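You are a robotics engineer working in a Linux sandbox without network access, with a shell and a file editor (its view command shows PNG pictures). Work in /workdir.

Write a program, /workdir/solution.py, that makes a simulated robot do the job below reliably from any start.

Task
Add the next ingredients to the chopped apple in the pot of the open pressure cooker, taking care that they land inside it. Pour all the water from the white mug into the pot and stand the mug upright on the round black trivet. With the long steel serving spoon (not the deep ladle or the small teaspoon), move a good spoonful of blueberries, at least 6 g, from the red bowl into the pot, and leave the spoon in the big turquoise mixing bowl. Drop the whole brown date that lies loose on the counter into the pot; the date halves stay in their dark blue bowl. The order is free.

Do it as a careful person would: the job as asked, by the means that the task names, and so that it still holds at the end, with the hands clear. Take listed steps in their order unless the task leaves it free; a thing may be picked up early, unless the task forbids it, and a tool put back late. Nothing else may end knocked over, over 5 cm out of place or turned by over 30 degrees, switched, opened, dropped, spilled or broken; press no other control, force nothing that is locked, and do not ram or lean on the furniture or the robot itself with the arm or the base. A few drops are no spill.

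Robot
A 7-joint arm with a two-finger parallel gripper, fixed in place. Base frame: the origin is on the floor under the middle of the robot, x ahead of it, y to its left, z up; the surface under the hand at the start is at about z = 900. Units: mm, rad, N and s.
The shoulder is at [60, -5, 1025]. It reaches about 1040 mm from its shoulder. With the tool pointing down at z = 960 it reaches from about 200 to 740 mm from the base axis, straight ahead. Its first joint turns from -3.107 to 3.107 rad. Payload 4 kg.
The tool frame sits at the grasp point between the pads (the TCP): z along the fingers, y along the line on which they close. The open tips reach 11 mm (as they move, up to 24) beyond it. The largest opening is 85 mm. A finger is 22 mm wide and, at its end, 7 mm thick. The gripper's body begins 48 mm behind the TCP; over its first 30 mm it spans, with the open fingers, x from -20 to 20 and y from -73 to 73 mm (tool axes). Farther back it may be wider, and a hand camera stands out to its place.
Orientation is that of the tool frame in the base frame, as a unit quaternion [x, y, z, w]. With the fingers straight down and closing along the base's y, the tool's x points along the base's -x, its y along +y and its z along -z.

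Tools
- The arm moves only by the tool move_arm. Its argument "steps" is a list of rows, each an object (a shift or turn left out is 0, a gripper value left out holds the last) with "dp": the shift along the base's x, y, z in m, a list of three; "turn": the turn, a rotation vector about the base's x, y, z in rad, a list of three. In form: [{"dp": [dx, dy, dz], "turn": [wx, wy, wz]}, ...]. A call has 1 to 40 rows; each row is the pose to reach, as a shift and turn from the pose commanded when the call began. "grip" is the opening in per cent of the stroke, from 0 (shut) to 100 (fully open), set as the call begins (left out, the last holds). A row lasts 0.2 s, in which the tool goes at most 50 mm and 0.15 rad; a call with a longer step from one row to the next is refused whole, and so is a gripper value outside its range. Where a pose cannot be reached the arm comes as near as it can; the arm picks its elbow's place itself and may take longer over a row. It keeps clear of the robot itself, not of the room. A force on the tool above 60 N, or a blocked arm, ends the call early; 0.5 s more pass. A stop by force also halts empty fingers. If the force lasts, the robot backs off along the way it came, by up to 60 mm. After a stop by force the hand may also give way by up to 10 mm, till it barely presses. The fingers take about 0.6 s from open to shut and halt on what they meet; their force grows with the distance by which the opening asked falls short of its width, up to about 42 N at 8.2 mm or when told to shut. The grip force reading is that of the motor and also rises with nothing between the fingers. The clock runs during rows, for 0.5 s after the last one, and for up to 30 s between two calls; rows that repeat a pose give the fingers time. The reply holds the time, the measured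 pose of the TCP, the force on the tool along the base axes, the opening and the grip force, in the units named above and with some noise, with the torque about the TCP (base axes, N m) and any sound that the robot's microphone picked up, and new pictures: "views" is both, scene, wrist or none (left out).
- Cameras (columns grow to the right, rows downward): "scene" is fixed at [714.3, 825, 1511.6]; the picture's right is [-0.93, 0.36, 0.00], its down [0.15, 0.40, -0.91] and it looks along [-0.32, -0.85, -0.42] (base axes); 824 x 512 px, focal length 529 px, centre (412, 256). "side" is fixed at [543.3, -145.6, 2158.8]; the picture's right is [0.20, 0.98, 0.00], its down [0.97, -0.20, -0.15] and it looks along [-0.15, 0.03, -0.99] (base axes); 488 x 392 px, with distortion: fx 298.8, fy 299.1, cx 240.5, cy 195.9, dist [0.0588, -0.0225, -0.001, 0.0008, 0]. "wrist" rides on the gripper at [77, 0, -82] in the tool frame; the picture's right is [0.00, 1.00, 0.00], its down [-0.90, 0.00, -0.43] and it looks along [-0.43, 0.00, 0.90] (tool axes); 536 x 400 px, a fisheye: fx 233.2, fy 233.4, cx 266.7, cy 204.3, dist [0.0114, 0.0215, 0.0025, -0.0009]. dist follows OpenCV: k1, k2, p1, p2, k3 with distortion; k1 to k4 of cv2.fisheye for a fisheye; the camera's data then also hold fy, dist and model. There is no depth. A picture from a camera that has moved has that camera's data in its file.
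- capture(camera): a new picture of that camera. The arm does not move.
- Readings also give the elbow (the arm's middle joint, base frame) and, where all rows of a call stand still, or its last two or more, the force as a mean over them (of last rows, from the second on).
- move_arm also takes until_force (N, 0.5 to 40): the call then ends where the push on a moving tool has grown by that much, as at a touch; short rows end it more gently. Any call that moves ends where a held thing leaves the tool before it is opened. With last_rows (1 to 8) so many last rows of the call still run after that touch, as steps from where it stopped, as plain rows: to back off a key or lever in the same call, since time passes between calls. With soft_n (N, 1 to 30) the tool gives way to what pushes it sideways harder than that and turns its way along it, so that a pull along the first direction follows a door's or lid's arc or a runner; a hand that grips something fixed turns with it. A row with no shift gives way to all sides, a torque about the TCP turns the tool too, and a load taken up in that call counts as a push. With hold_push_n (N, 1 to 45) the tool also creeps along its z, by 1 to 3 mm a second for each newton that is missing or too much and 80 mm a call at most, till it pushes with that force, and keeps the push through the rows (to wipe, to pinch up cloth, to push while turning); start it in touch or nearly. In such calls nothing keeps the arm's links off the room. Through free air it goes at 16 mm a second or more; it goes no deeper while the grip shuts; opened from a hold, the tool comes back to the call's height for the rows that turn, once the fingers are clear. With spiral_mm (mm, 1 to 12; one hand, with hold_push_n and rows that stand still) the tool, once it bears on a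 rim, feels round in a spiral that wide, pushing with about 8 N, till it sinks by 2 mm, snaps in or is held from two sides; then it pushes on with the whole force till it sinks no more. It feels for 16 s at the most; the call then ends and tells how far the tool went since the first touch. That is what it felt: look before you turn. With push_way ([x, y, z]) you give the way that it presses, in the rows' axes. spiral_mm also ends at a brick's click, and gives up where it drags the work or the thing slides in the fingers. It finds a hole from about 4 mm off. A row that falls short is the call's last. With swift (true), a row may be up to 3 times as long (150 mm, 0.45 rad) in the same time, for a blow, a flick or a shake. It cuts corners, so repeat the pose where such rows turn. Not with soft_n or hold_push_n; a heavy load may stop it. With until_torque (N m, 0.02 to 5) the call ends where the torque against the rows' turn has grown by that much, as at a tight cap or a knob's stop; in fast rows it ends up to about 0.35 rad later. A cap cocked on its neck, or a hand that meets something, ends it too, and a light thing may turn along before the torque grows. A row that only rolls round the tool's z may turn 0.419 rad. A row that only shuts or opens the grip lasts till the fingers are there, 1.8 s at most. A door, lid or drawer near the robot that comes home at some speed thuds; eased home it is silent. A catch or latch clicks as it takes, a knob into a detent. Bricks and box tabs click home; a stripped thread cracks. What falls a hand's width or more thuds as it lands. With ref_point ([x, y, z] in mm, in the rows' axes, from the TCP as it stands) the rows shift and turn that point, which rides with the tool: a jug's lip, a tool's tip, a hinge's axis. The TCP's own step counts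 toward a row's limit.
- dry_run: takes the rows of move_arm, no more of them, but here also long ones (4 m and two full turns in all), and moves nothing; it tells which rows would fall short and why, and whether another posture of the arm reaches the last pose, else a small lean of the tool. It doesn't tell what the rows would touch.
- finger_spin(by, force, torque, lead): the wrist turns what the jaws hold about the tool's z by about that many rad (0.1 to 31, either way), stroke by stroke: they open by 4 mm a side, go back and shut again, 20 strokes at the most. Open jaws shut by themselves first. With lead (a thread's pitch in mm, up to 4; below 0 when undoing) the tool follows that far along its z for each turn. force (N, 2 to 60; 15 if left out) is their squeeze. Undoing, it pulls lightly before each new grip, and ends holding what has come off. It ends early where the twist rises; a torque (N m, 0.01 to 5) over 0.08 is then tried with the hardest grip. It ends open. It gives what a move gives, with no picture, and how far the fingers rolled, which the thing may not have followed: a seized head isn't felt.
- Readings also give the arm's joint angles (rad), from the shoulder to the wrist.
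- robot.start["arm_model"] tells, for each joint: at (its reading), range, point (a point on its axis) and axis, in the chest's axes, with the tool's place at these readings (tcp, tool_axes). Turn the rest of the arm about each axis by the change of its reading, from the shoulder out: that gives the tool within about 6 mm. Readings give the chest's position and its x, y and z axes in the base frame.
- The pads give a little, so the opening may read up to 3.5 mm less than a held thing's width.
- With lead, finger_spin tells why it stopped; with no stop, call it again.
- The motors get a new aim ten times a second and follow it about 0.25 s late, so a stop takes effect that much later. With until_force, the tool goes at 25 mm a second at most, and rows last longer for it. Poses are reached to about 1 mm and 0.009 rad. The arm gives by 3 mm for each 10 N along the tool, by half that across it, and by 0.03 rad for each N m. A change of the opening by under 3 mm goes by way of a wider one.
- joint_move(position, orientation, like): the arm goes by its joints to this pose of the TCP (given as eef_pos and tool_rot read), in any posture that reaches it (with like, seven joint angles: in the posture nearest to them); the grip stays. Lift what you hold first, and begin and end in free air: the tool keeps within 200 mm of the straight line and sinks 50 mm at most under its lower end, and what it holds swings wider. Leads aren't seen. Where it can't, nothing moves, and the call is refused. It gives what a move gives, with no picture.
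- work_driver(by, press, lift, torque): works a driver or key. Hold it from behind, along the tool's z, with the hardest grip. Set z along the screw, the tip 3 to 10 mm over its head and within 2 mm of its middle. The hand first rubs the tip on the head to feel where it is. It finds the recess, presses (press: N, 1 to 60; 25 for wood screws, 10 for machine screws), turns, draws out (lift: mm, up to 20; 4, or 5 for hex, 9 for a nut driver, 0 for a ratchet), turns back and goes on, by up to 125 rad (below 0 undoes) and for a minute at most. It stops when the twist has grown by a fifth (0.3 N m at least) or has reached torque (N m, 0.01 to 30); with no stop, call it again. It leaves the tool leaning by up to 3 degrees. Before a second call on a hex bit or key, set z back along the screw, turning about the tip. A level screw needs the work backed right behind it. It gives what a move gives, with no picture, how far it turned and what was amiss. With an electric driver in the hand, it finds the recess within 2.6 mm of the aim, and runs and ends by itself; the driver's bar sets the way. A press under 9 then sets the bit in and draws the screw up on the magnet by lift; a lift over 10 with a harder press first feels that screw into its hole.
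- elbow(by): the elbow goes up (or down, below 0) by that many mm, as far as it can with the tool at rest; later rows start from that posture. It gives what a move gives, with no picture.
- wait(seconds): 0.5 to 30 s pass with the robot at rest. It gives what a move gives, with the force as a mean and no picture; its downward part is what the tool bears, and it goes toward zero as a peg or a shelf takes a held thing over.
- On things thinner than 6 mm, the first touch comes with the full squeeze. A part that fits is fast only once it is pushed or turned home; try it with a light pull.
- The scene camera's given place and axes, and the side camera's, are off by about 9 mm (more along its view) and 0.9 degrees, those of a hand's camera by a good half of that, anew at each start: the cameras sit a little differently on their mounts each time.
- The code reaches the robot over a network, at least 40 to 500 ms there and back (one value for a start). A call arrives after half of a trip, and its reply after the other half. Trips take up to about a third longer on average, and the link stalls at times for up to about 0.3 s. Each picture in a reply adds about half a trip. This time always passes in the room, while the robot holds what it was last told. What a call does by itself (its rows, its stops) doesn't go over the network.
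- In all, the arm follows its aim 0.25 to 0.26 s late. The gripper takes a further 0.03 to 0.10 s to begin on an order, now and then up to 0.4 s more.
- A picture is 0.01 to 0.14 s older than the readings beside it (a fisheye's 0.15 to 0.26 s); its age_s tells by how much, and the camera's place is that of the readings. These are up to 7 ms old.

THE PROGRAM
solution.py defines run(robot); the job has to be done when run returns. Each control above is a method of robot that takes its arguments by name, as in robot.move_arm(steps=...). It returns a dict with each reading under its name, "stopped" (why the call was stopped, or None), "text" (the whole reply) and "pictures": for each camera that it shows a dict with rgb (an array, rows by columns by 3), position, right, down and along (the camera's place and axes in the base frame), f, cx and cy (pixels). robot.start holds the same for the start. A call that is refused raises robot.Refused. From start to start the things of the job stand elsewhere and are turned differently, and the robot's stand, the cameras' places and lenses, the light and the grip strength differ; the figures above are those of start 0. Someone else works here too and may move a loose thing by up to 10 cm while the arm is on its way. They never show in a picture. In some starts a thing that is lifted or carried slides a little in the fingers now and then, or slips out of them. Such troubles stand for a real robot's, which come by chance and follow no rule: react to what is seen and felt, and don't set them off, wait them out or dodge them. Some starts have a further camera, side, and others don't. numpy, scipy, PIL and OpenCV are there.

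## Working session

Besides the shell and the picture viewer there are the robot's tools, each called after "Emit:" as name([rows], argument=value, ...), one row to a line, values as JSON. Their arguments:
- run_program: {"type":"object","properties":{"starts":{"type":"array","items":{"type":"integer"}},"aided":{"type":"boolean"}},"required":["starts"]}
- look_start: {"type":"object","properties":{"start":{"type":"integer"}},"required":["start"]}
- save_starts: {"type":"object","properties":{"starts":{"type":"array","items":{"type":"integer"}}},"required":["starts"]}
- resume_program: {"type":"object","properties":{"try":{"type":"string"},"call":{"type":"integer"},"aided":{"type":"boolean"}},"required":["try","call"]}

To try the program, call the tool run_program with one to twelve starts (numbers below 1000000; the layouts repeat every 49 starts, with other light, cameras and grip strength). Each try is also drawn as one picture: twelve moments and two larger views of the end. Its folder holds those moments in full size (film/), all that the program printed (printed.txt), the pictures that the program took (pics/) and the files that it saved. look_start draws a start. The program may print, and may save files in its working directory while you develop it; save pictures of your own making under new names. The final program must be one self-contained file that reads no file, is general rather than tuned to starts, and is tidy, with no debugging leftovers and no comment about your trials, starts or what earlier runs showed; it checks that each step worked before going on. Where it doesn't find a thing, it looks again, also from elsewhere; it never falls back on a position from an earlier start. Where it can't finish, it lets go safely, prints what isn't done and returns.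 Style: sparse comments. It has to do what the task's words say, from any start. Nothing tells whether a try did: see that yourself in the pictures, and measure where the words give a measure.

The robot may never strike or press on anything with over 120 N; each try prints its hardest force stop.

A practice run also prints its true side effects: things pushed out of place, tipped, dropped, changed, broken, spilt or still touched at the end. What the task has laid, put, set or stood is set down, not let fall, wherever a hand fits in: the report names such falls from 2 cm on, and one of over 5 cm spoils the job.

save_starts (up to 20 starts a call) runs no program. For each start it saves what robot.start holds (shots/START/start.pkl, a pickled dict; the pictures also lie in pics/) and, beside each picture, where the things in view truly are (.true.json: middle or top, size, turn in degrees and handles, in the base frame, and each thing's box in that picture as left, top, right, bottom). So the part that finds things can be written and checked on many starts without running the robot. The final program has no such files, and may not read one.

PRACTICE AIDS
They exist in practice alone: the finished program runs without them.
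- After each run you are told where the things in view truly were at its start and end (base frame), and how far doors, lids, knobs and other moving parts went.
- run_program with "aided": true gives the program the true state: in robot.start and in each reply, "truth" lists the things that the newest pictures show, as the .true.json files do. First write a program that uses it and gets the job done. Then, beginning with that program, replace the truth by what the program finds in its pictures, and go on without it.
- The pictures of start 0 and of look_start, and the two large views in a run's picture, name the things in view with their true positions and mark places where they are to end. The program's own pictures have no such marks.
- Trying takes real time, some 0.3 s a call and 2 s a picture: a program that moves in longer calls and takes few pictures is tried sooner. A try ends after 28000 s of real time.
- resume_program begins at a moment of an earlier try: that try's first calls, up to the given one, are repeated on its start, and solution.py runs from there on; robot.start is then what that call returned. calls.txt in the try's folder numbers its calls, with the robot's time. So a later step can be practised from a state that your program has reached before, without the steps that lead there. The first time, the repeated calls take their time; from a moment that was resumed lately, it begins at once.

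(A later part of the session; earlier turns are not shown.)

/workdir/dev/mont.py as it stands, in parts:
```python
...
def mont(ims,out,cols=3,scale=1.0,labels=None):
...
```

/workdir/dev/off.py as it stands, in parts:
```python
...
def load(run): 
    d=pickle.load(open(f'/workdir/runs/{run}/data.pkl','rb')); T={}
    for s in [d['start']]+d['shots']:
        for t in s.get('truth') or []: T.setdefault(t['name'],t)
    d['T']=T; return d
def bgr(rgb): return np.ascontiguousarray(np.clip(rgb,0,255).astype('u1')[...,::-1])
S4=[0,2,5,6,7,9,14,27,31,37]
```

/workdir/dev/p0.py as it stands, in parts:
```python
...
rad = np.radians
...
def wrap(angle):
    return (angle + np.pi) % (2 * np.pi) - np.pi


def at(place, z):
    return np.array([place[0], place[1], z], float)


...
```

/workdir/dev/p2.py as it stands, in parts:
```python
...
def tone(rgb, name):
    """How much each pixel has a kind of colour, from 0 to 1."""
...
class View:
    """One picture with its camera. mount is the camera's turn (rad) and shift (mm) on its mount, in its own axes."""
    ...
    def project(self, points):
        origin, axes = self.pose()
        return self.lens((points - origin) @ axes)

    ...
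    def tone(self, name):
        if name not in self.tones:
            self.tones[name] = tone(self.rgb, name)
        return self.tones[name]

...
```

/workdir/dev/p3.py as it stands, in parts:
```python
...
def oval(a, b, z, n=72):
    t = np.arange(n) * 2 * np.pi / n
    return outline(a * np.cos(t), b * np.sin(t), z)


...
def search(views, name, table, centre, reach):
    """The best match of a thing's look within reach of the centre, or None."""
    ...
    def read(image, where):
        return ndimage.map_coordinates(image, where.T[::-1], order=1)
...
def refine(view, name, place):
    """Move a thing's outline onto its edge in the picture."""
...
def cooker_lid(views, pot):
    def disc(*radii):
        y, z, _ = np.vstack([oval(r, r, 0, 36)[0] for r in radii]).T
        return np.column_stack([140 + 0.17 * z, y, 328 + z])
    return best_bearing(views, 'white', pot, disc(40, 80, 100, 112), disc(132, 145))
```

```bash
cd /workdir; cat dev/p2.py dev/p3.py
```

```text
# ---------------------------------------------------------------- pictures

WOOD = np.array([130.0, 85.0, 52.0])


def tone(rgb, name):
    """How much each pixel has a kind of colour, from 0 to 1."""
    def above(value, low, high):
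        return np.clip((value - low) / (high - low), 0, 1)
    r, g, b = np.moveaxis(np.log((cv2.GaussianBlur(rgb, (0, 0), 0.7) + 6) / (WOOD + 6)), -1, 0).astype(np.float32)
    light, red, blue = 0.4 * r + 0.6 * g, r - g, b - g
    grey = above(0.8 * blue - red, 0.18, 0.48)
    plain = grey * above(red, -1.1, -0.7) * above(blue, -0.15, 0.1)
    dark = above(-light, 0.45, 0.95)
    return {
        'foreign': lambda: np.maximum.reduce([grey, above(red, 0.12, 0.32), dark, above(-red, 0.15, 0.3), above(-blue, 0.25, 0.5)]),
        'white': lambda: plain * above(light, -0.35, 0.25),
        'steel': lambda: np.maximum(plain, above(-light, 0.7, 1.1) * above(-red, -0.15, 0.0)),
        'iron': lambda: plain * above(-light, -0.25, 0.1),
        'black': lambda: above(-light, 0.2, 0.9) * above(-red, -0.2, 0.0),
        'red': lambda: above(red, 0.5, 1.0),
        'teal': lambda: above(-red, 0.8, 1.3) * above(blue, -0.2, 0.05),
        'brown': lambda: above(red, -0.08, 0.15) * above(-red, -1.3, -1.0) * above(red - light, 0.15, 0.75),
        'apple': lambda: above(-blue, -0.2, -0.05) * above(light, -0.3, 0.1) * above(-red, 0.05, 0.2),
    }[name]().astype(np.float32)


class View:
    """One picture with its camera. mount is the camera's turn (rad) and shift (mm) on its mount, in its own axes."""

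    def __init__(self, picture, mount, width=85.0):
        self.picture, self.mount = picture, mount
        self.given = np.column_stack([picture['right'], picture['down'], picture['along']])
        self.focal = np.array([picture['f'], picture.get('fy', picture['f'])])
        self.centre = np.array([picture['cx'], picture['cy']])
        self.k = np.r_[1, picture['dist']][::-1]
        self.rgb = picture['rgb'].astype(np.float32)
        self.open = self.unblocked(width)
        self.tones = {}
        self.balance()

    def pose(self):
        return self.picture['position'] + self.given @ self.mount[3:], self.given @ turn(self.mount[:3])

    def lens(self, c):
        r = np.hypot(c[..., 0], c[..., 1]) + 1e-9
        theta = np.arctan2(r, c[..., 2])
        return c[..., :2] * (theta * np.polyval(self.k, theta ** 2) / r)[..., None] * self.focal + self.centre

    def project(self, points):
        origin, axes = self.pose()
        return self.lens((points - origin) @ axes)

    def on_plane(self, pixels, z):
        xy = (np.asarray(pixels, float) - self.centre) / self.focal
        r = np.hypot(xy[..., 0], xy[..., 1]) + 1e-9
        theta = r
        for _ in range(8):
            theta = r / np.polyval(self.k, theta ** 2)
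        origin, axes = self.pose()
        ray = np.concatenate([xy * (np.sin(theta) / r)[..., None], np.cos(theta)[..., None]], -1) @ axes.T
        return origin + ray * ((z - origin[2]) / np.minimum(ray[..., 2], -1e-3))[..., None]

    def unblocked(self, width):
        """Pixels that show the room and not the hand or the lens's dark edge."""
        mask = np.zeros(self.rgb.shape[:2], np.uint8)
        cv2.circle(mask, tuple(int(c) for c in self.centre), int(1.1 * self.focal[0]), 1, -1)
        for box in hand_boxes(width)[:5]:
            pixels = self.lens((box_points(box, 12) - CAMERA_AT) @ CAMERA_AXES)
            cv2.fillConvexPoly(mask, cv2.convexHull(np.clip(pixels, -999, 999).astype(np.int32)), 0)
        return cv2.erode(mask, np.ones((19, 19), np.uint8)).astype(np.float32)

    def balance(self):
        """Scale the colours so that the counter's wood has the same colour in every picture."""
        r, g, b = np.moveaxis(cv2.GaussianBlur(self.rgb, (0, 0), 1.5) + 2, -1, 0)
        wood = (self.open > 0) & (r > 1.15 * g) & (r < 2.1 * g) & (g > 1.12 * b) & (g < 2.4 * b) & (r > 40)
        if wood.sum() > 500:
            self.rgb *= (WOOD / np.median(self.rgb[wood], axis=0)).astype(np.float32)

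    def tone(self, name):
        if name not in self.tones:
            self.tones[name] = tone(self.rgb, name)
        return self.tones[name]

    def sample(self, image, points):
        pixels = self.project(points).astype(np.float32)
        return cv2.remap(image, pixels[..., 0], pixels[..., 1], cv2.INTER_LINEAR)


def grid(centre, half, step, z):
    a = np.arange(-round(half / step), round(half / step) + 1) * step
    x, y = np.meshgrid(centre[0] + a, centre[1] + a, indexing='ij')
    return np.dstack([x, y, np.full_like(x, z)])


def peak_offset(score, i, j):
    def vertex(a, b, c):
        return 0.5 * (a - c) / min(a - 2 * b + c, -1e-9)
    return np.array([vertex(*score[i - 1:i + 2, j]), vertex(*score[i, j - 1:j + 2])])


def calibrate(views, mount, table):
    """Fit the mount so that the counter's grain lies at the same place in all views."""
    step, half = 1.5, 22
    middle = np.mean([v.picture['position'] for v in views], axis=0)
    points = grid(middle, 640, step, table)
    for reach in (14, 3):
        maps = []
        for v in views:
            steep = np.hypot(*(points - v.pose()[0]).T[:2]).T < 1.2 * (v.pose()[0][2] - table)
            good = v.sample(v.open * (v.tone('foreign') < 0.6), points) * steep > 0.99
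            good = cv2.erode(good.astype(np.uint8), np.ones((7, 7), np.uint8)).astype(np.float32)
            grey = v.sample(np.log(v.rgb[..., 0] + v.rgb[..., 1] + 10), points) * good
            fine, broad = (cv2.GaussianBlur(grey, (0, 0), s) / (cv2.GaussianBlur(good, (0, 0), s) + 1e-6) for s in (1.3, 6))
            maps.append(((fine - broad) * good, cv2.blur(good, (2 * half + 1,) * 2)))
        pairs = []
        for a in range(len(views)):
            for b in range(a):
                pixels = []
                edge = half + reach
                for i, j in np.argwhere(np.minimum(maps[a][1], maps[b][1])[edge:-edge:30, edge:-edge:30] > 0.9) * 30 + edge:
                    score = cv2.matchTemplate(maps[b][0][i - edge:i + edge + 1, j - edge:j + edge + 1],
                                              maps[a][0][i - half:i + half + 1, j - half:j + half + 1], cv2.TM_CCOEFF_NORMED)
                    m, n = np.unravel_index(score.argmax(), score.shape)
                    if score[m, n] > 0.45 and 0 < m < 2 * reach and 0 < n < 2 * reach:
                        shift = (np.array([m, n]) - reach + peak_offset(score, m, n)) * step
                        pixels.append([views[a].project(points[i, j]), views[b].project(points[i, j] + at(shift, 0))])
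                if pixels:
                    pairs.append((views[a], views[b], np.array(pixels)))

        def misfit(x):
            mount[:] = x[:6]
            errors = [(a.on_plane(px[:, 0], x[6]) - b.on_plane(px[:, 1], x[6]))[:, :2].ravel() for a, b, px in pairs]
            return np.concatenate(errors + [x[:6] / [0.02, 0.02, 0.02, 10, 10, 10], [(x[6] - table) / 10]])
        x = np.r_[mount, table]
        for scale in (3.0, 0.6):
            x = least_squares(misfit, x, loss='cauchy', f_scale=scale, x_scale=[0.003] * 3 + [1] * 4).x
        errors = np.abs(misfit(x))
    return x[6], int((errors < 1).sum()) // 2, float(np.median(errors))


# ---------------------------------------------------------------- the things: sizes in mm, heights above the counter

MUG_RADIUS, MUG_HEIGHT, TRIVET_HEIGHT, POT_HEIGHT, SPOON_TIP = 39.0, 95.0, 18.0, 225.0, 134.0


def spoon_half_width(s):
    handle = np.interp(s, [-134, -129, -100, -37, 35, 48, 56], [3, 8.5, 9, 6.5, 4, 5, 10], 0, 0)
    bowl = 28.5 * np.sqrt(np.clip(1 - ((s - 89) / np.where(s < 89, 37.5, 45)) ** 2, 0, 1))
    return np.maximum(handle, bowl)


def spoon_height(s):
    return np.interp(s, [-134, -100, -70, 0, 35, 55], [1, 2, 5, 16.5, 21, 19.5])


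def outline(x, y, z):
    """Points of a closed, counter-clockwise outline and their outward normals."""
    points = np.column_stack(np.broadcast_arrays(x, y, z)).astype(float)
    along = np.roll(points, -1, 0) - np.roll(points, 1, 0)
    normals = np.cross(along, UP)
    return points, normals / np.linalg.norm(normals, axis=1, keepdims=True)


def oval(a, b, z, n=72):
    t = np.arange(n) * 2 * np.pi / n
    return outline(a * np.cos(t), b * np.sin(t), z)


def spoon_outline():
    s = np.r_[-134, -132, np.arange(-128, 50, 6), 89 + np.cos(np.linspace(2.7, 0.1, 22)) * np.linspace(37.5, 45, 22)]
    w, z = spoon_half_width(s), spoon_height(s)
    return outline(np.r_[s, s[::-1]], np.r_[-w, w[::-1]], np.r_[z, z[::-1]])


def ring(inner, outer, stretch=1.0):
    return lambda x, y: (np.hypot(x / stretch, y) >= inner) & (np.hypot(x / stretch, y) <= outer)


def spoon_part(first, last):
    return lambda x, y: (np.abs(y) < spoon_half_width(x)) & (x >= first) & (x <= last)


def spoon_border(x, y):
    def within(margin):
        return (np.abs(y) < spoon_half_width(x * SPOON_TIP / (SPOON_TIP + margin)) + margin) & (np.abs(x) < SPOON_TIP + margin)
    return within(14) & ~within(4)


# height and size of the top, turns to try, (colour, weight, area) of its look, colour inside its edge, that edge, least score
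Shape = namedtuple('Shape', 'z size turns areas edge_tone edge least')
SHAPES = {
    'mug': Shape(MUG_HEIGHT, 52, [0], [('white', 1, ring(32, 39)), ('steel', 0.3, ring(0, 25)), ('white', -0.3, ring(0, 20)),
                                       ('white', -0.8, ring(42, 50))], 'white', oval(39.3, 39.3, MUG_HEIGHT), 0.45),
    'date': Shape(10, 38, rad(np.arange(0, 180, 15)), [('brown', 1, ring(0, 11.5, 1.75)), ('brown', -0.7, ring(15, 21, 1.6)),
                                                       ('foreign', -0.5, ring(15, 21, 1.6))], 'brown', oval(21.5, 12.3, 10, 36), 0.3),
    'spoon': Shape(14, 150, rad(np.arange(0, 360, 4)), [('steel', 0.55, spoon_part(-134, 50)), ('steel', 0.45, spoon_part(50, 134)),
                                                        ('foreign', -1, spoon_border)], 'steel', spoon_outline(), 0.45),
    'trivet': Shape(15, 106, [0], [('iron', 0.8, ring(82, 90)), ('iron', 0.3, ring(0, 80)), ('iron', -1, ring(94, 104))],
                    'iron', oval(89.5, 89.5, 15), 0.45),
    'red bowl': Shape(54, 100, [0], [('red', 1, ring(72, 86)), ('red', -0.5, ring(0, 30)), ('red', -0.7, ring(90, 99))],
                      'red', oval(87, 87, 54), 0.5),
    'mixing bowl': Shape(85, 120, [0], [('teal', 1, ring(70, 104)), ('teal', -0.7, ring(108, 118))], 'teal', oval(105, 105, 85), 0.5),
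    'pot': Shape(POT_HEIGHT, 118, [0], [('black', 1, ring(102, 116)), ('black', -0.7, ring(0, 98)), ('apple', 0.5, ring(0, 85))],
                 'steel', oval(89, 89, POT_HEIGHT), 0.4),
}
Place = namedtuple('Place', 'p yaw score')


def tone_maps(views, names, points):
    """Colours at the points, averaged over the views that show them, steep views counting most."""
    total, weight = 0, 0
    for v in views:
        ray = v.pose()[0] - points
        layers = v.sample(np.dstack([v.open] + [v.tone(n) for n in names]), points)
        w = (layers[..., :1] > 0.99) * (ray[..., 2:] ** 2 / (ray ** 2).sum(-1, keepdims=True)) ** 2
        total, weight = total + w * layers[..., 1:], weight + w
    return (total / (weight + 1e-6)).astype(np.float32), weight[..., 0]


def search(views, name, table, centre, reach):
    """The best match of a thing's look within reach of the centre, or None."""
    shape = SHAPES[name]
    step = 3.0 if reach > 300 else 2.0
    points = grid(centre, reach + shape.size, step, table + shape.z)
    names = sorted({area[0] for area in shape.areas})
    maps = tone_maps(views, names, points)[0]
    local = grid([0, 0], shape.size, step, 0)
    n = len(local) // 2
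    points = points[n:-n, n:-n]
    far = np.hypot(points[..., 0] - centre[0], points[..., 1] - centre[1]) > reach
    best = Place(None, 0, -1)
    for yaw in shape.turns:
        x, y, _ = np.moveaxis(local @ rz(yaw), -1, 0)
        pattern = np.zeros(x.shape + (len(names),), np.float32)
        for colour, weight, area in shape.areas:
            pattern[..., names.index(colour)] += weight * area(x, y) / area(x, y).sum()
        score = cv2.matchTemplate(maps.reshape(maps.shape[:2] + (-1,)), pattern, cv2.TM_CCORR) - far
        if score.max() > best.score:
            best = Place(at(points[np.unravel_index(score.argmax(), score.shape)], table), yaw, float(score.max()))
    return best if best.score >= shape.least else None


def edge_score(view, colour, points, normals, blur):
    """How much stronger a colour is just inside an outline than just outside it."""
    pixels = view.project(points)
    across = view.project(points + normals) - pixels
    across *= blur / (np.linalg.norm(across, axis=1, keepdims=True) + 1e-9)

    def read(image, where):
        return ndimage.map_coordinates(image, where.T[::-1], order=1)
    seen = read(view.open, pixels)
    step = read(view.tone(colour), pixels - across) - read(view.tone(colour), pixels + across)
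    return (step * seen).sum() / max(seen.sum(), 0.4 * len(seen))


def climb(score, steps, blurs=(4.0, 1.8)):
    x = np.zeros(len(steps))
    for blur in blurs:
        simplex = x + np.vstack([np.zeros(len(x)), np.diag(steps) * blur / 4])
        result = minimize(lambda x: -score(x, blur), x, method='Nelder-Mead',
                          options={'initial_simplex': simplex, 'xatol': 0.02, 'fatol': 1e-4, 'maxfev': 300})
        x = result.x
    return x, -result.fun


def refine(view, name, place):
    """Move a thing's outline onto its edge in the picture."""
    shape = SHAPES[name]
    points, normals = shape.edge
    turning = len(shape.turns) > 1

    def pose(x):
        return place.p + at(x, 0), place.yaw + (x[2] / shape.size if turning else 0)

    def score(x, blur):
        p, yaw = pose(x)
        R = rz(yaw)
        return edge_score(view, shape.edge_tone, p + points @ R.T, normals @ R.T, blur)
    x, best = climb(score, [3.0] * (2 + turning))
    return Place(*pose(x), best)


def best_bearing(views, colour, place, inside, outside):
    """The turn about a place that brings the inside points onto a colour and the outside points off it."""
    yaws = rad(np.arange(0, 360, 2))
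    turns = Rotation.from_rotvec(np.outer(yaws, UP)).as_matrix()
    score = 0
    for sign, points in ((1, inside), (-1, outside)):
        maps, weight = tone_maps(views, [colour], place.p + np.einsum('aij,nj->ani', turns, points))
        seen = weight > 0
        score = score + sign * (maps[..., 0] * seen).sum(1) / np.maximum(seen.sum(1), 0.3 * len(points))
    score = ndimage.uniform_filter1d(score, 3, mode='wrap')
    return place._replace(yaw=yaws[score.argmax()]), float(score.max())


def mug_handle(views, mug):
    x, z = np.array([46, 52, 58, 64, 69, 72]), np.array([84, 85, 84, 79, 70, 58])

    def strips(*offsets):
        return np.vstack([np.column_stack([x, 0 * x + y, z]) for y in offsets])
    return best_bearing(views, 'white', mug, strips(-4, 0, 4), strips(-14, -11, 11, 14))


def cooker_lid(views, pot):
    def disc(*radii):
        y, z, _ = np.vstack([oval(r, r, 0, 36)[0] for r in radii]).T
        return np.column_stack([140 + 0.17 * z, y, 328 + z])
    return best_bearing(views, 'white', pot, disc(40, 80, 100, 112), disc(132, 145))
```

```bash
cd /workdir; cat dev/dbg.py dev/off.py dev/t2.py dev/t3.py dev/summ.py dev/c6.py
```

```text
import pickle, time
class Spy:
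    """dev only: logs every call"""
    def __init__(s, robot):
        s._r = robot; s.start = robot.start; s.Refused = robot.Refused; s.log = []; s.shots = []; s.tag = ''; s.last = robot.start
        s.truth = {}
        for t in robot.start.get('truth') or []: s.truth[t['name']] = t
    def __getattr__(s, name):
        def call(**kw):
            r = getattr(s._r, name)(**kw)
            for t in r.get('truth') or []: s.truth[t['name']] = t
            if 'eef_pos' in r: s.last = r
            s.log.append((name, s.tag, kw, {k: v for k, v in r.items() if k not in ('pictures', 'truth')}))
            for c, pic in (r.get('pictures') or {}).items():
                s.shots.append(dict(pic, cam=c, tag=s.tag, call=len(s.log), eef=s.last['eef_pos'], quat=s.last['tool_rot'], width=s.last['width'], truth=r.get('truth')))
            if name not in ('capture', 'dry_run'):
                extra = [l for l in r['text'].split('\n') if l.split(':')[0] not in ('time_s','eef_pos','tool_rot','wrist_force','moment','width','finger_force','joint angles','elbow','chest position','chest axes','mean force',"joints allow a turn about the tool's z of")]
                h, l, b = np.degrees(angles(Rotation.from_quat(r['tool_rot']).as_matrix()))
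                s.say('  #%d %s t%.0f p%s h%.0f l%.0f b%.0f F%s M%s w%s f%s q%s %s' % (len(s.log), name[:4], r['time_s'], r['eef_pos'], h, l, b, r['wrist_force'], r['moment'], r['width'], r['finger_force'], np.round(r['joint angles'], 1).tolist(), ' | '.join(extra)))
            return r
        return call
    def say(s, *a):
        with open('log.txt', 'a') as f: print(*a, file=f)
    def save(s):
        st = dict(s.start)
        pickle.dump(dict(shots=s.shots, log=s.log, start=st), open('data.pkl', 'wb'))
import sys,pickle,glob,time; sys.path.insert(0,'/workdir/dev')
from mont import mont
import os
for f in ['p0','p1','p2','p3']:
    if os.path.exists(f'/workdir/dev/{f}.py'): exec(compile(open(f'/workdir/dev/{f}.py').read(),f,'exec'))
np.set_printoptions(precision=2,suppress=True,linewidth=170)
def load(run): 
    d=pickle.load(open(f'/workdir/runs/{run}/data.pkl','rb')); T={}
    for s in [d['start']]+d['shots']:
        for t in s.get('truth') or []: T.setdefault(t['name'],t)
    d['T']=T; return d
def bgr(rgb): return np.ascontiguousarray(np.clip(rgb,0,255).astype('u1')[...,::-1])
S4=[0,2,5,6,7,9,14,27,31,37]
def run(robot):
    robot = Spy(robot); A = Arm(robot); T = robot.truth
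    def shot(tag, cam='wrist'):
        robot.tag = tag; robot.capture(camera=cam)
    def polar(az, r, z): return at(A.shoulder + r*flat(az), z)
    try:
        first = True
        for az, r, z, dh, lean in [(60,400,1250,0,25),(30,400,1250,0,25),(0,400,1250,0,25),(-30,400,1250,0,25),(-60,400,1250,0,25),(-90,400,1250,0,25),
                                   (-55,450,1150,75,15),(-40,420,1150,-75,15),(-35,380,1150,0,0),(-40,400,1150,0,50)]:
            p, R = polar(rad(az), r, z), tool(rad(az+dh), rad(lean))
            print(np.round(A.posture(p, R)[0], 2))
            if first: A.jump(p, R); A.go(p, R, hold=1); first = False
            else: A.move(A.arc(p, R), hold=1)
            shot('survey')
        def look(c, h, lean, d, tag):
            R = tool(h, rad(lean))
            p = np.array(c) - R @ np.array([-0.3, 0, 0.954])*d - R @ np.array([77, 0, -82.])
            if p[2] < 1130: 
                A.move([(at(A.p, max(A.p[2], 1130)), A.R)] + A.arc(at(p, 1130), R, (at(A.p, max(A.p[2], 1130)), A.R)) + [(p, R)], hold=1)
            else: A.move([(at(A.p, max(A.p[2], 1130)), A.R)] + A.arc(p, R, (at(A.p, max(A.p[2], 1130)), A.R)), hold=1)
            shot(tag)
        t = T['mug']; c = at(t['centre'] - 19*flat(rad(t['yaw'])), 995)
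        look(c, A.azimuth(c), 17, 190, 'mug'); look(c, A.azimuth(c), 45, 170, 'mug')
        t = T['serving spoon']; c = at(t['centre'], 910)
        look(c, A.azimuth(c) + np.clip(wrap(rad(t['yaw']) - A.azimuth(c)), -2.5, 2.5), 12, 250, 'spoon')
        c = at(T['date']['centre'], 910); look(c, A.azimuth(c), 5, 240, 'date')
        c = at(T['trivet']['centre'], 918); look(c, A.azimuth(c), 10, 280, 'trivet')
        c = at(T['mixing bowl']['centre'], 986); look(c, A.azimuth(c), 10, 260, 'mix')
        c = at(T['blueberry bowl']['centre'], 955); look(c, A.azimuth(c), 17, 240, 'red')
        A.go(at(A.p, 1250))
        c = at(T['inner pot']['centre'], 1125); az = A.azimuth(c)
        A.move(A.arc(at(c - 130*flat(az), 1270), tool(az, rad(55))), hold=1); shot('pot')
        shot('end', 'scene')
    finally:
        robot.save()
def run(robot):
    robot = Spy(robot); A = Arm(robot); T = robot.truth
    def shot(tag, cam='wrist'):
        robot.tag = tag; robot.capture(camera=cam)
    def polar(az, r, z): return at(A.shoulder + r*flat(az), z)
    try:
        first = True
        for az, r, z, dh, lean in [(0,400,1250,0,25),(-30,400,1250,0,25),(-60,400,1250,0,25),
                                   (-55,450,1150,75,15),(-40,420,1150,-75,15),(-35,380,1150,0,0),(-40,400,1150,0,50)]:
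            p, R = polar(rad(az), r, z), tool(rad(az+dh), rad(lean))
            if first: A.jump(p, R); A.go(p, R, hold=1); first = False
            else: A.move(A.arc(p, R), hold=1)
            shot('survey')
        def cam(c, h, lean, tag):
            R = tool(rad(h), rad(lean)); p = np.array(c) - R @ CAMERA_AT
            up = (at(A.p, max(A.p[2], 1130)), A.R)
            A.move([up] + A.arc(at(p, 1130), R, up)); A.go(p, R, hold=1, speed=120); shot(tag)
        cam([375, -250, 935], 100, -55, 'spoon')
        cam([325, -290, 930], 100, -55, 'spoon')
        cam([395, -395, 1100], -78, 10, 'spoon')
        cam([560, -400, 1010], 45, -40, 'mug')
        cam([690, 330, 945], 50, -50, 'red')
        cam([530, 140, 1120], 20, 20, 'red')
        cam([430, 110, 1090], 20, 35, 'red')
        cam([500, -450, 1260], 30, 100, 'lid')
        cam([650, 50, 1350], -50, 85, 'lid')
    finally:
        robot.save()
import json,glob,pickle,sys,numpy as np,cv2,os
def truth(s):
    T={}
    for f in glob.glob(f'/workdir/shots/{s}/pics/*.true.json'):
        for t in json.load(open(f))['things']: T[t['name']]=t
    return T
if __name__=='__main__':
  S=sorted(int(x) for x in os.listdir('shots'))
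  for n in ['mug','inner pot','trivet','serving spoon','blueberry bowl','mixing bowl','date','spatula','pressure key']:
    print(n)
    for s in S:
        t=truth(s).get(n)
        if t: print(' ',s,t['centre'],t.get('size'),t.get('yaw'),t.get('tilt'),t.get('foot_top_z'),t.get('handles',''))
        else: print(' ',s,None)
  for s in S:
    d=pickle.load(open(f'shots/{s}/start.pkl','rb'))
    print(s,d['eef_pos'],d['tool_rot'],d['chest position'] if 'chest position' in d else '',{c:(p['position'].tolist(),p['f'],p['rgb'].shape) for c,p in d['pictures'].items()}, set(truth(s))-set(truth(0)))
exec(open('/workdir/dev/off.py').read())
M=pickle.load(open('dev/mounts.pkl','rb'))
spec={'mug':('mug','mug'),'spoon':('spoon','serving spoon'),'date':('date','date'),'trivet':('trivet','trivet'),'mixing bowl':('mix','mixing bowl'),'red bowl':('red','blueberry bowl'),'pot':('pot','inner pot')}
for k in SHAPES: SHAPES[k]=SHAPES[k]._replace(least=0)
R={k:[] for k in spec}
for s in S4:
    d=load(f'004_start{s}'); V=[View(p,M[s]) for p in d['shots'] if p['tag']=='survey']
    for n,(tag,tn) in spec.items():
        if len(sys.argv)>1 and n not in sys.argv[1:]: continue
        t=d['T'][tn]; c=at(t['centre'],900)-(19*flat(rad(t['yaw'])) if n=='mug' else 0)
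        t0=time.time(); a=search(V,n,900,[60,0],900); t1=time.time()-t0
        v=View([p for p in d['shots'] if p['tag']==tag][0],M[s])
        b=search([v],n,900,c,130); r=refine(v,n,b); q=0
        if n=='mug': r,q=mug_handle([v],r)
        if n=='pot': r,q=cooker_lid([v],r)
        e=lambda pl:((pl.p-c)@rz(rad(t['yaw'])))[:2]
        dy=np.degrees(wrap((r.yaw-rad(t['yaw']))*(2 if n=='date' else 1)))/(2 if n=='date' else 1) if n in('mug','pot','date','spoon') else 0
        R[n].append([*e(a),a.score,*e(b),b.score,*e(r),dy,r.score,q,t1])
for n in R:
    if R[n]:
        A=np.array(R[n]); print(n,'  (survey dx dy score | close dx dy score | fine dx dy dyaw score | q, t)'); print(' mean',A.mean(0)); print(' min ',A.min(0)); print(' max ',A.max(0))
```

View /workdir/start0/pics/000_scene.png

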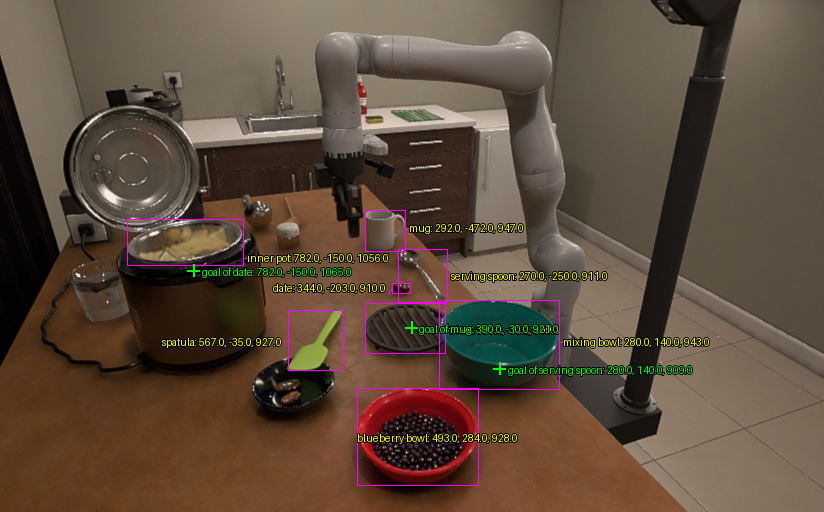

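```bash
cd /workdir; cat dev/mont.py; cat > dev/c7.py <<'E'
exec(open('/workdir/dev/off.py').read())
ims=[]
for s in S4[:6]:
    d=load(f'004_start{s}')
    ims.append(bgr([p for p in d['shots'] if p['tag']=='pot'][0]['rgb']))
cv2.imwrite('v/pot6.png',np.vstack([np.hstack(ims[:3]),np.hstack(ims[3:])]))
for k,t in d['T'].items(): print(k,{a:b for a,b in t.items() if a not in('name','box')})
E
python3 dev/c7.py
```

```text
import sys,cv2,numpy as np
def mont(ims,out,cols=3,scale=1.0,labels=None):
    ims=[cv2.imread(i) if isinstance(i,str) else i for i in ims]
    ims=[cv2.cvtColor(i,cv2.COLOR_GRAY2BGR) if i.ndim==2 else i for i in ims]
    if scale!=1: ims=[cv2.resize(i,None,fx=scale,fy=scale,interpolation=cv2.INTER_AREA if scale<1 else cv2.INTER_CUBIC) for i in ims]
    h,w=max(i.shape[0] for i in ims),max(i.shape[1] for i in ims)
    rows=(len(ims)+cols-1)//cols
    M=np.zeros((h*rows,w*cols,3),np.uint8)
    for j,i in enumerate(ims):
        M[j//cols*h:j//cols*h+i.shape[0],j%cols*w:j%cols*w+i.shape[1]]=i
        if labels: cv2.putText(M,str(labels[j]),(j%cols*w+3,j//cols*h+14),0,0.45,(0,255,255),1)
    cv2.imwrite(out,M)
if __name__=='__main__':
    import os
    mont(sys.argv[4:],sys.argv[1],int(sys.argv[2]),float(sys.argv[3]),[os.path.basename(f)[:-4] for f in sys.argv[4:]])
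mug {'centre': [309.0, -478.0, 947.0], 'size': [116.0, 78.0, 95.0], 'yaw': -137.0, 'tilt': 0, 'foot_top_z': [900.0, 995.0], 'handles': [[270.0, -515.0, 955.0]]}
inner pot {'centre': [782.0, -100.0, 1056.0], 'size': [199.0, 199.0, 137.0], 'yaw': -57.0, 'tilt': 0, 'foot_top_z': [988.0, 1125.0]}
trivet {'centre': [390.0, 20.0, 909.0], 'size': [180.0, 180.0, 18.0], 'yaw': -90.0, 'tilt': 0, 'foot_top_z': [900.0, 918.0]}
serving spoon {'centre': [296.0, -234.0, 911.0], 'size': [268.0, 57.0, 21.0], 'yaw': 74.0, 'tilt': 0, 'foot_top_z': [900.0, 922.0], 'handles': [[286.0, -270.0, 910.0]]}
blueberry bowl {'centre': [480.0, 240.0, 928.0], 'size': [177.0, 174.0, 55.0], 'yaw': -90.0, 'tilt': 0, 'foot_top_z': [900.0, 955.0]}
mixing bowl {'centre': [280.0, 190.0, 943.0], 'size': [212.0, 209.0, 86.0], 'yaw': -90.0, 'tilt': 0, 'foot_top_z': [900.0, 986.0]}
date {'centre': [243.0, -43.0, 910.0], 'size': [42.0, 25.0, 19.0], 'yaw': -8.0, 'tilt': 0, 'foot_top_z': [900.0, 919.0]}
spatula {'centre': [567.0, 15.0, 927.0], 'size': [278.0, 54.0, 9.0], 'yaw': 64.0, 'tilt': 10, 'foot_top_z': [899.0, 956.0]}
pressure key {'centre': [659.0, -136.0, 1053.0], 'handles': [[658.0, -137.0, 1053.0]], 'moves': 'slides', 'axis': [0.96, 0.28, 0.0], 'now': -0.0, 'shut_open': [0.0, 2.0]}
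steam key {'centre': [659.0, -136.0, 1032.0], 'handles': [[658.0, -137.0, 1032.0]], 'moves': 'slides', 'axis': [0.96, 0.28, 0.0], 'now': -0.0, 'shut_open': [0.0, 2.0]}
stop key {'centre': [659.0, -136.0, 1004.0], 'handles': [[658.0, -137.0, 1004.0]], 'moves': 'slides', 'axis': [0.96, 0.28, 0.0], 'now': -0.0, 'shut_open': [0.0, 2.0]}
apple piece {'centre': [715.0, -76.0, 1047.0], 'size': [32.0, 32.0, 38.0], 'yaw': -58.0, 'tilt': 69, 'foot_top_z': [1020.0, 1074.0]}
minutes dial {'centre': [669.0, -175.0, 976.0], 'handles': [[668.0, -176.0, 976.0]], 'moves': 'turns', 'axis': [0.83, 0.55, 0.0], 'pivot': [675.0, -171.0, 976.0], 'now': 0.0, 'shut_open': [0.0, 270.0]}
date bowl {'centre': [643.0, 142.0, 919.0], 'size': [138.0, 136.0, 38.0], 'yaw': -90.0, 'tilt': 0, 'foot_top_z': [900.0, 938.0]}
date half {'centre': [653.0, 157.0, 912.0], 'size': [34.0, 25.0, 11.0], 'yaw': 26.0, 'tilt': 0, 'foot_top_z': [906.0, 917.0]}
simmer key {'centre': [701.0, -199.0, 1053.0], 'handles': [[700.0, -201.0, 1053.0]], 'moves': 'slides', 'axis': [0.64, 0.77, 0.0], 'now': -0.0, 'shut_open': [0.0, 2.0]}
warm key {'centre': [701.0, -199.0, 1032.0], 'handles': [[700.0, -201.0, 1032.0]], 'moves': 'slides', 'axis': [0.64, 0.77, 0.0], 'now': -0.0, 'shut_open': [0.0, 2.0]}
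start key {'centre': [701.0, -199.0, 1004.0], 'handles': [[700.0, -201.0, 1004.0]], 'moves': 'slides', 'axis': [0.64, 0.77, 0.0], 'now': -0.0, 'shut_open': [0.0, 2.0]}
dial {'centre': [550.0, -520.0, 948.0], 'moves': 'turns', 'axis': [0.0, 0.0, -1.0], 'pivot': [550.0, -520.0, 939.0], 'now': 0.0, 'shut_open': [0.0, 355.0]}
kitchen timer {'centre': [550.0, -520.0, 917.0], 'size': [62.0, 62.0, 34.0], 'yaw': -80.0, 'tilt': 0, 'foot_top_z': [900.0, 934.0]}
cinnamon jar lid {'centre': [710.0, -435.0, 994.0], 'size': [39.0, 39.0, 18.0], 'yaw': -70.0, 'tilt': 0, 'foot_top_z': [985.0, 1003.0]}
cinnamon jar {'centre': [710.0, -435.0, 950.0], 'size': [43.0, 43.0, 100.0], 'yaw': -70.0, 'tilt': 0, 'foot_top_z': [900.0, 1000.0]}
wooden spoon {'centre': [505.0, -780.0, 908.0], 'size': [299.0, 48.0, 16.0], 'yaw': 88.0, 'tilt': 0, 'foot_top_z': [900.0, 916.0], 'handles': [[502.0, -839.0, 906.0]]}
```

View /workdir/v/pot6.png

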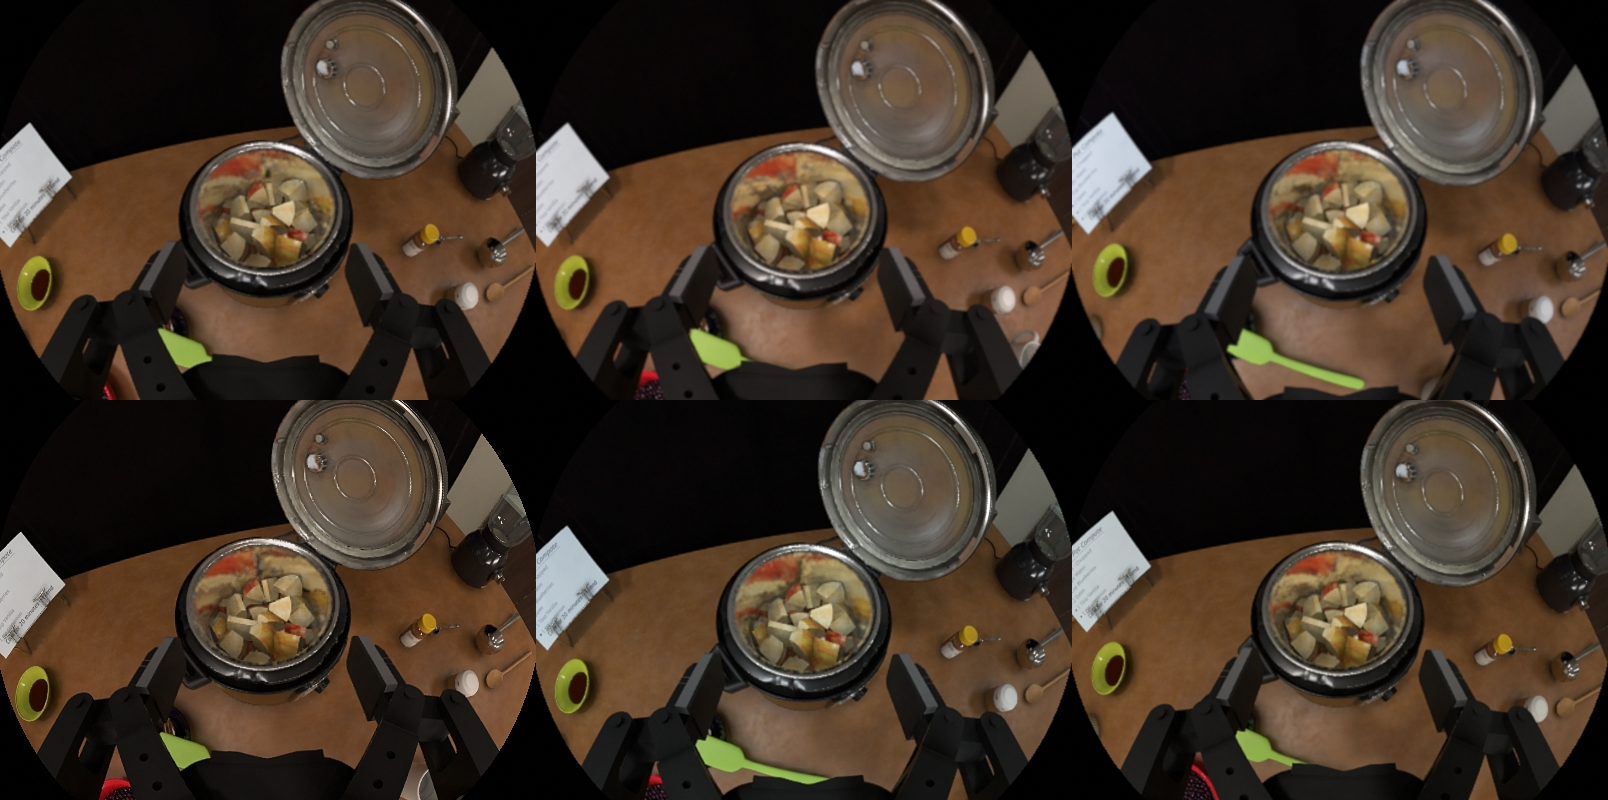

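```bash
cd /workdir; cat > dev/c7.py <<'E'
exec(open('/workdir/dev/off.py').read())
M=pickle.load(open('dev/mounts.pkl','rb'))
ims=[]
SH=SHAPES['pot']
data=[]
for s in S4:
    d=load(f'004_start{s}'); t=d['T']['inner pot']
    data.append((View([p for p in d['shots'] if p['tag']=='pot'][0],M[s]),[View(p,M[s]) for p in d['shots'] if p['tag']=='survey'],at(t['centre'],900),rad(t['yaw'])))
for R0 in (97,99,101):
  for tn,sg in (('black',-1),):
    pts,n=oval(R0,R0,POT_HEIGHT)
    SHAPES['pot']=SH._replace(edge_tone=tn,edge=(pts,n*sg),least=0)
    out=[]
    for v,V,c,yaw in data:
        b=search([v],'pot',900,c,130); r=refine(v,'pot',b); r2,q=cooker_lid([v],r)
        out.append([*(b.p-c)[:2],b.score,*(r.p-c)[:2],r.score,np.degrees(wrap(r2.yaw-yaw)),q])
    out=np.array(out); print(R0,tn); print(out.mean(0),out.min(0),out.max(0),sep='\n')
v,V,c,yaw=data[0]
ims=[]
for v in V[:6]+[data[0][0]]:
    im=bgr(v.rgb)
    for p in v.project(c+oval(99,99,225)[0]): cv2.circle(im,tuple(int(x) for x in p),1,(0,255,0),-1)
    ims.append(im)
ims.append((data[0][0].tone('black')*255).astype('u1'));ims.append((data[0][0].tone('apple')*255).astype('u1'))
mont(ims,'v/a.png',3,1)
E
python3 dev/c7.py
```

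```text
97 black
[-5.6   1.4   0.62 -2.73  1.33  0.41 -0.9   0.42]
[-6.    0.    0.59 -4.4  -0.17  0.34 -1.    0.34]
[-2.    6.    0.67 -0.88  2.99  0.52  0.    0.47]
99 black
[-5.6   1.4   0.62 -0.73  0.23  0.72 -0.9   0.42]
[-6.    0.    0.59 -1.37 -1.24  0.6  -1.    0.34]
[-2.    6.    0.67  0.39  1.3   0.79  0.    0.47]
101 black
[-5.6   1.4   0.62 -0.45  0.5   0.56 -1.1   0.41]
[-6.    0.    0.59 -6.26 -1.13  0.26 -2.    0.34]
[-2.    6.    0.67  0.66  4.06  0.66 -1.    0.47]
```

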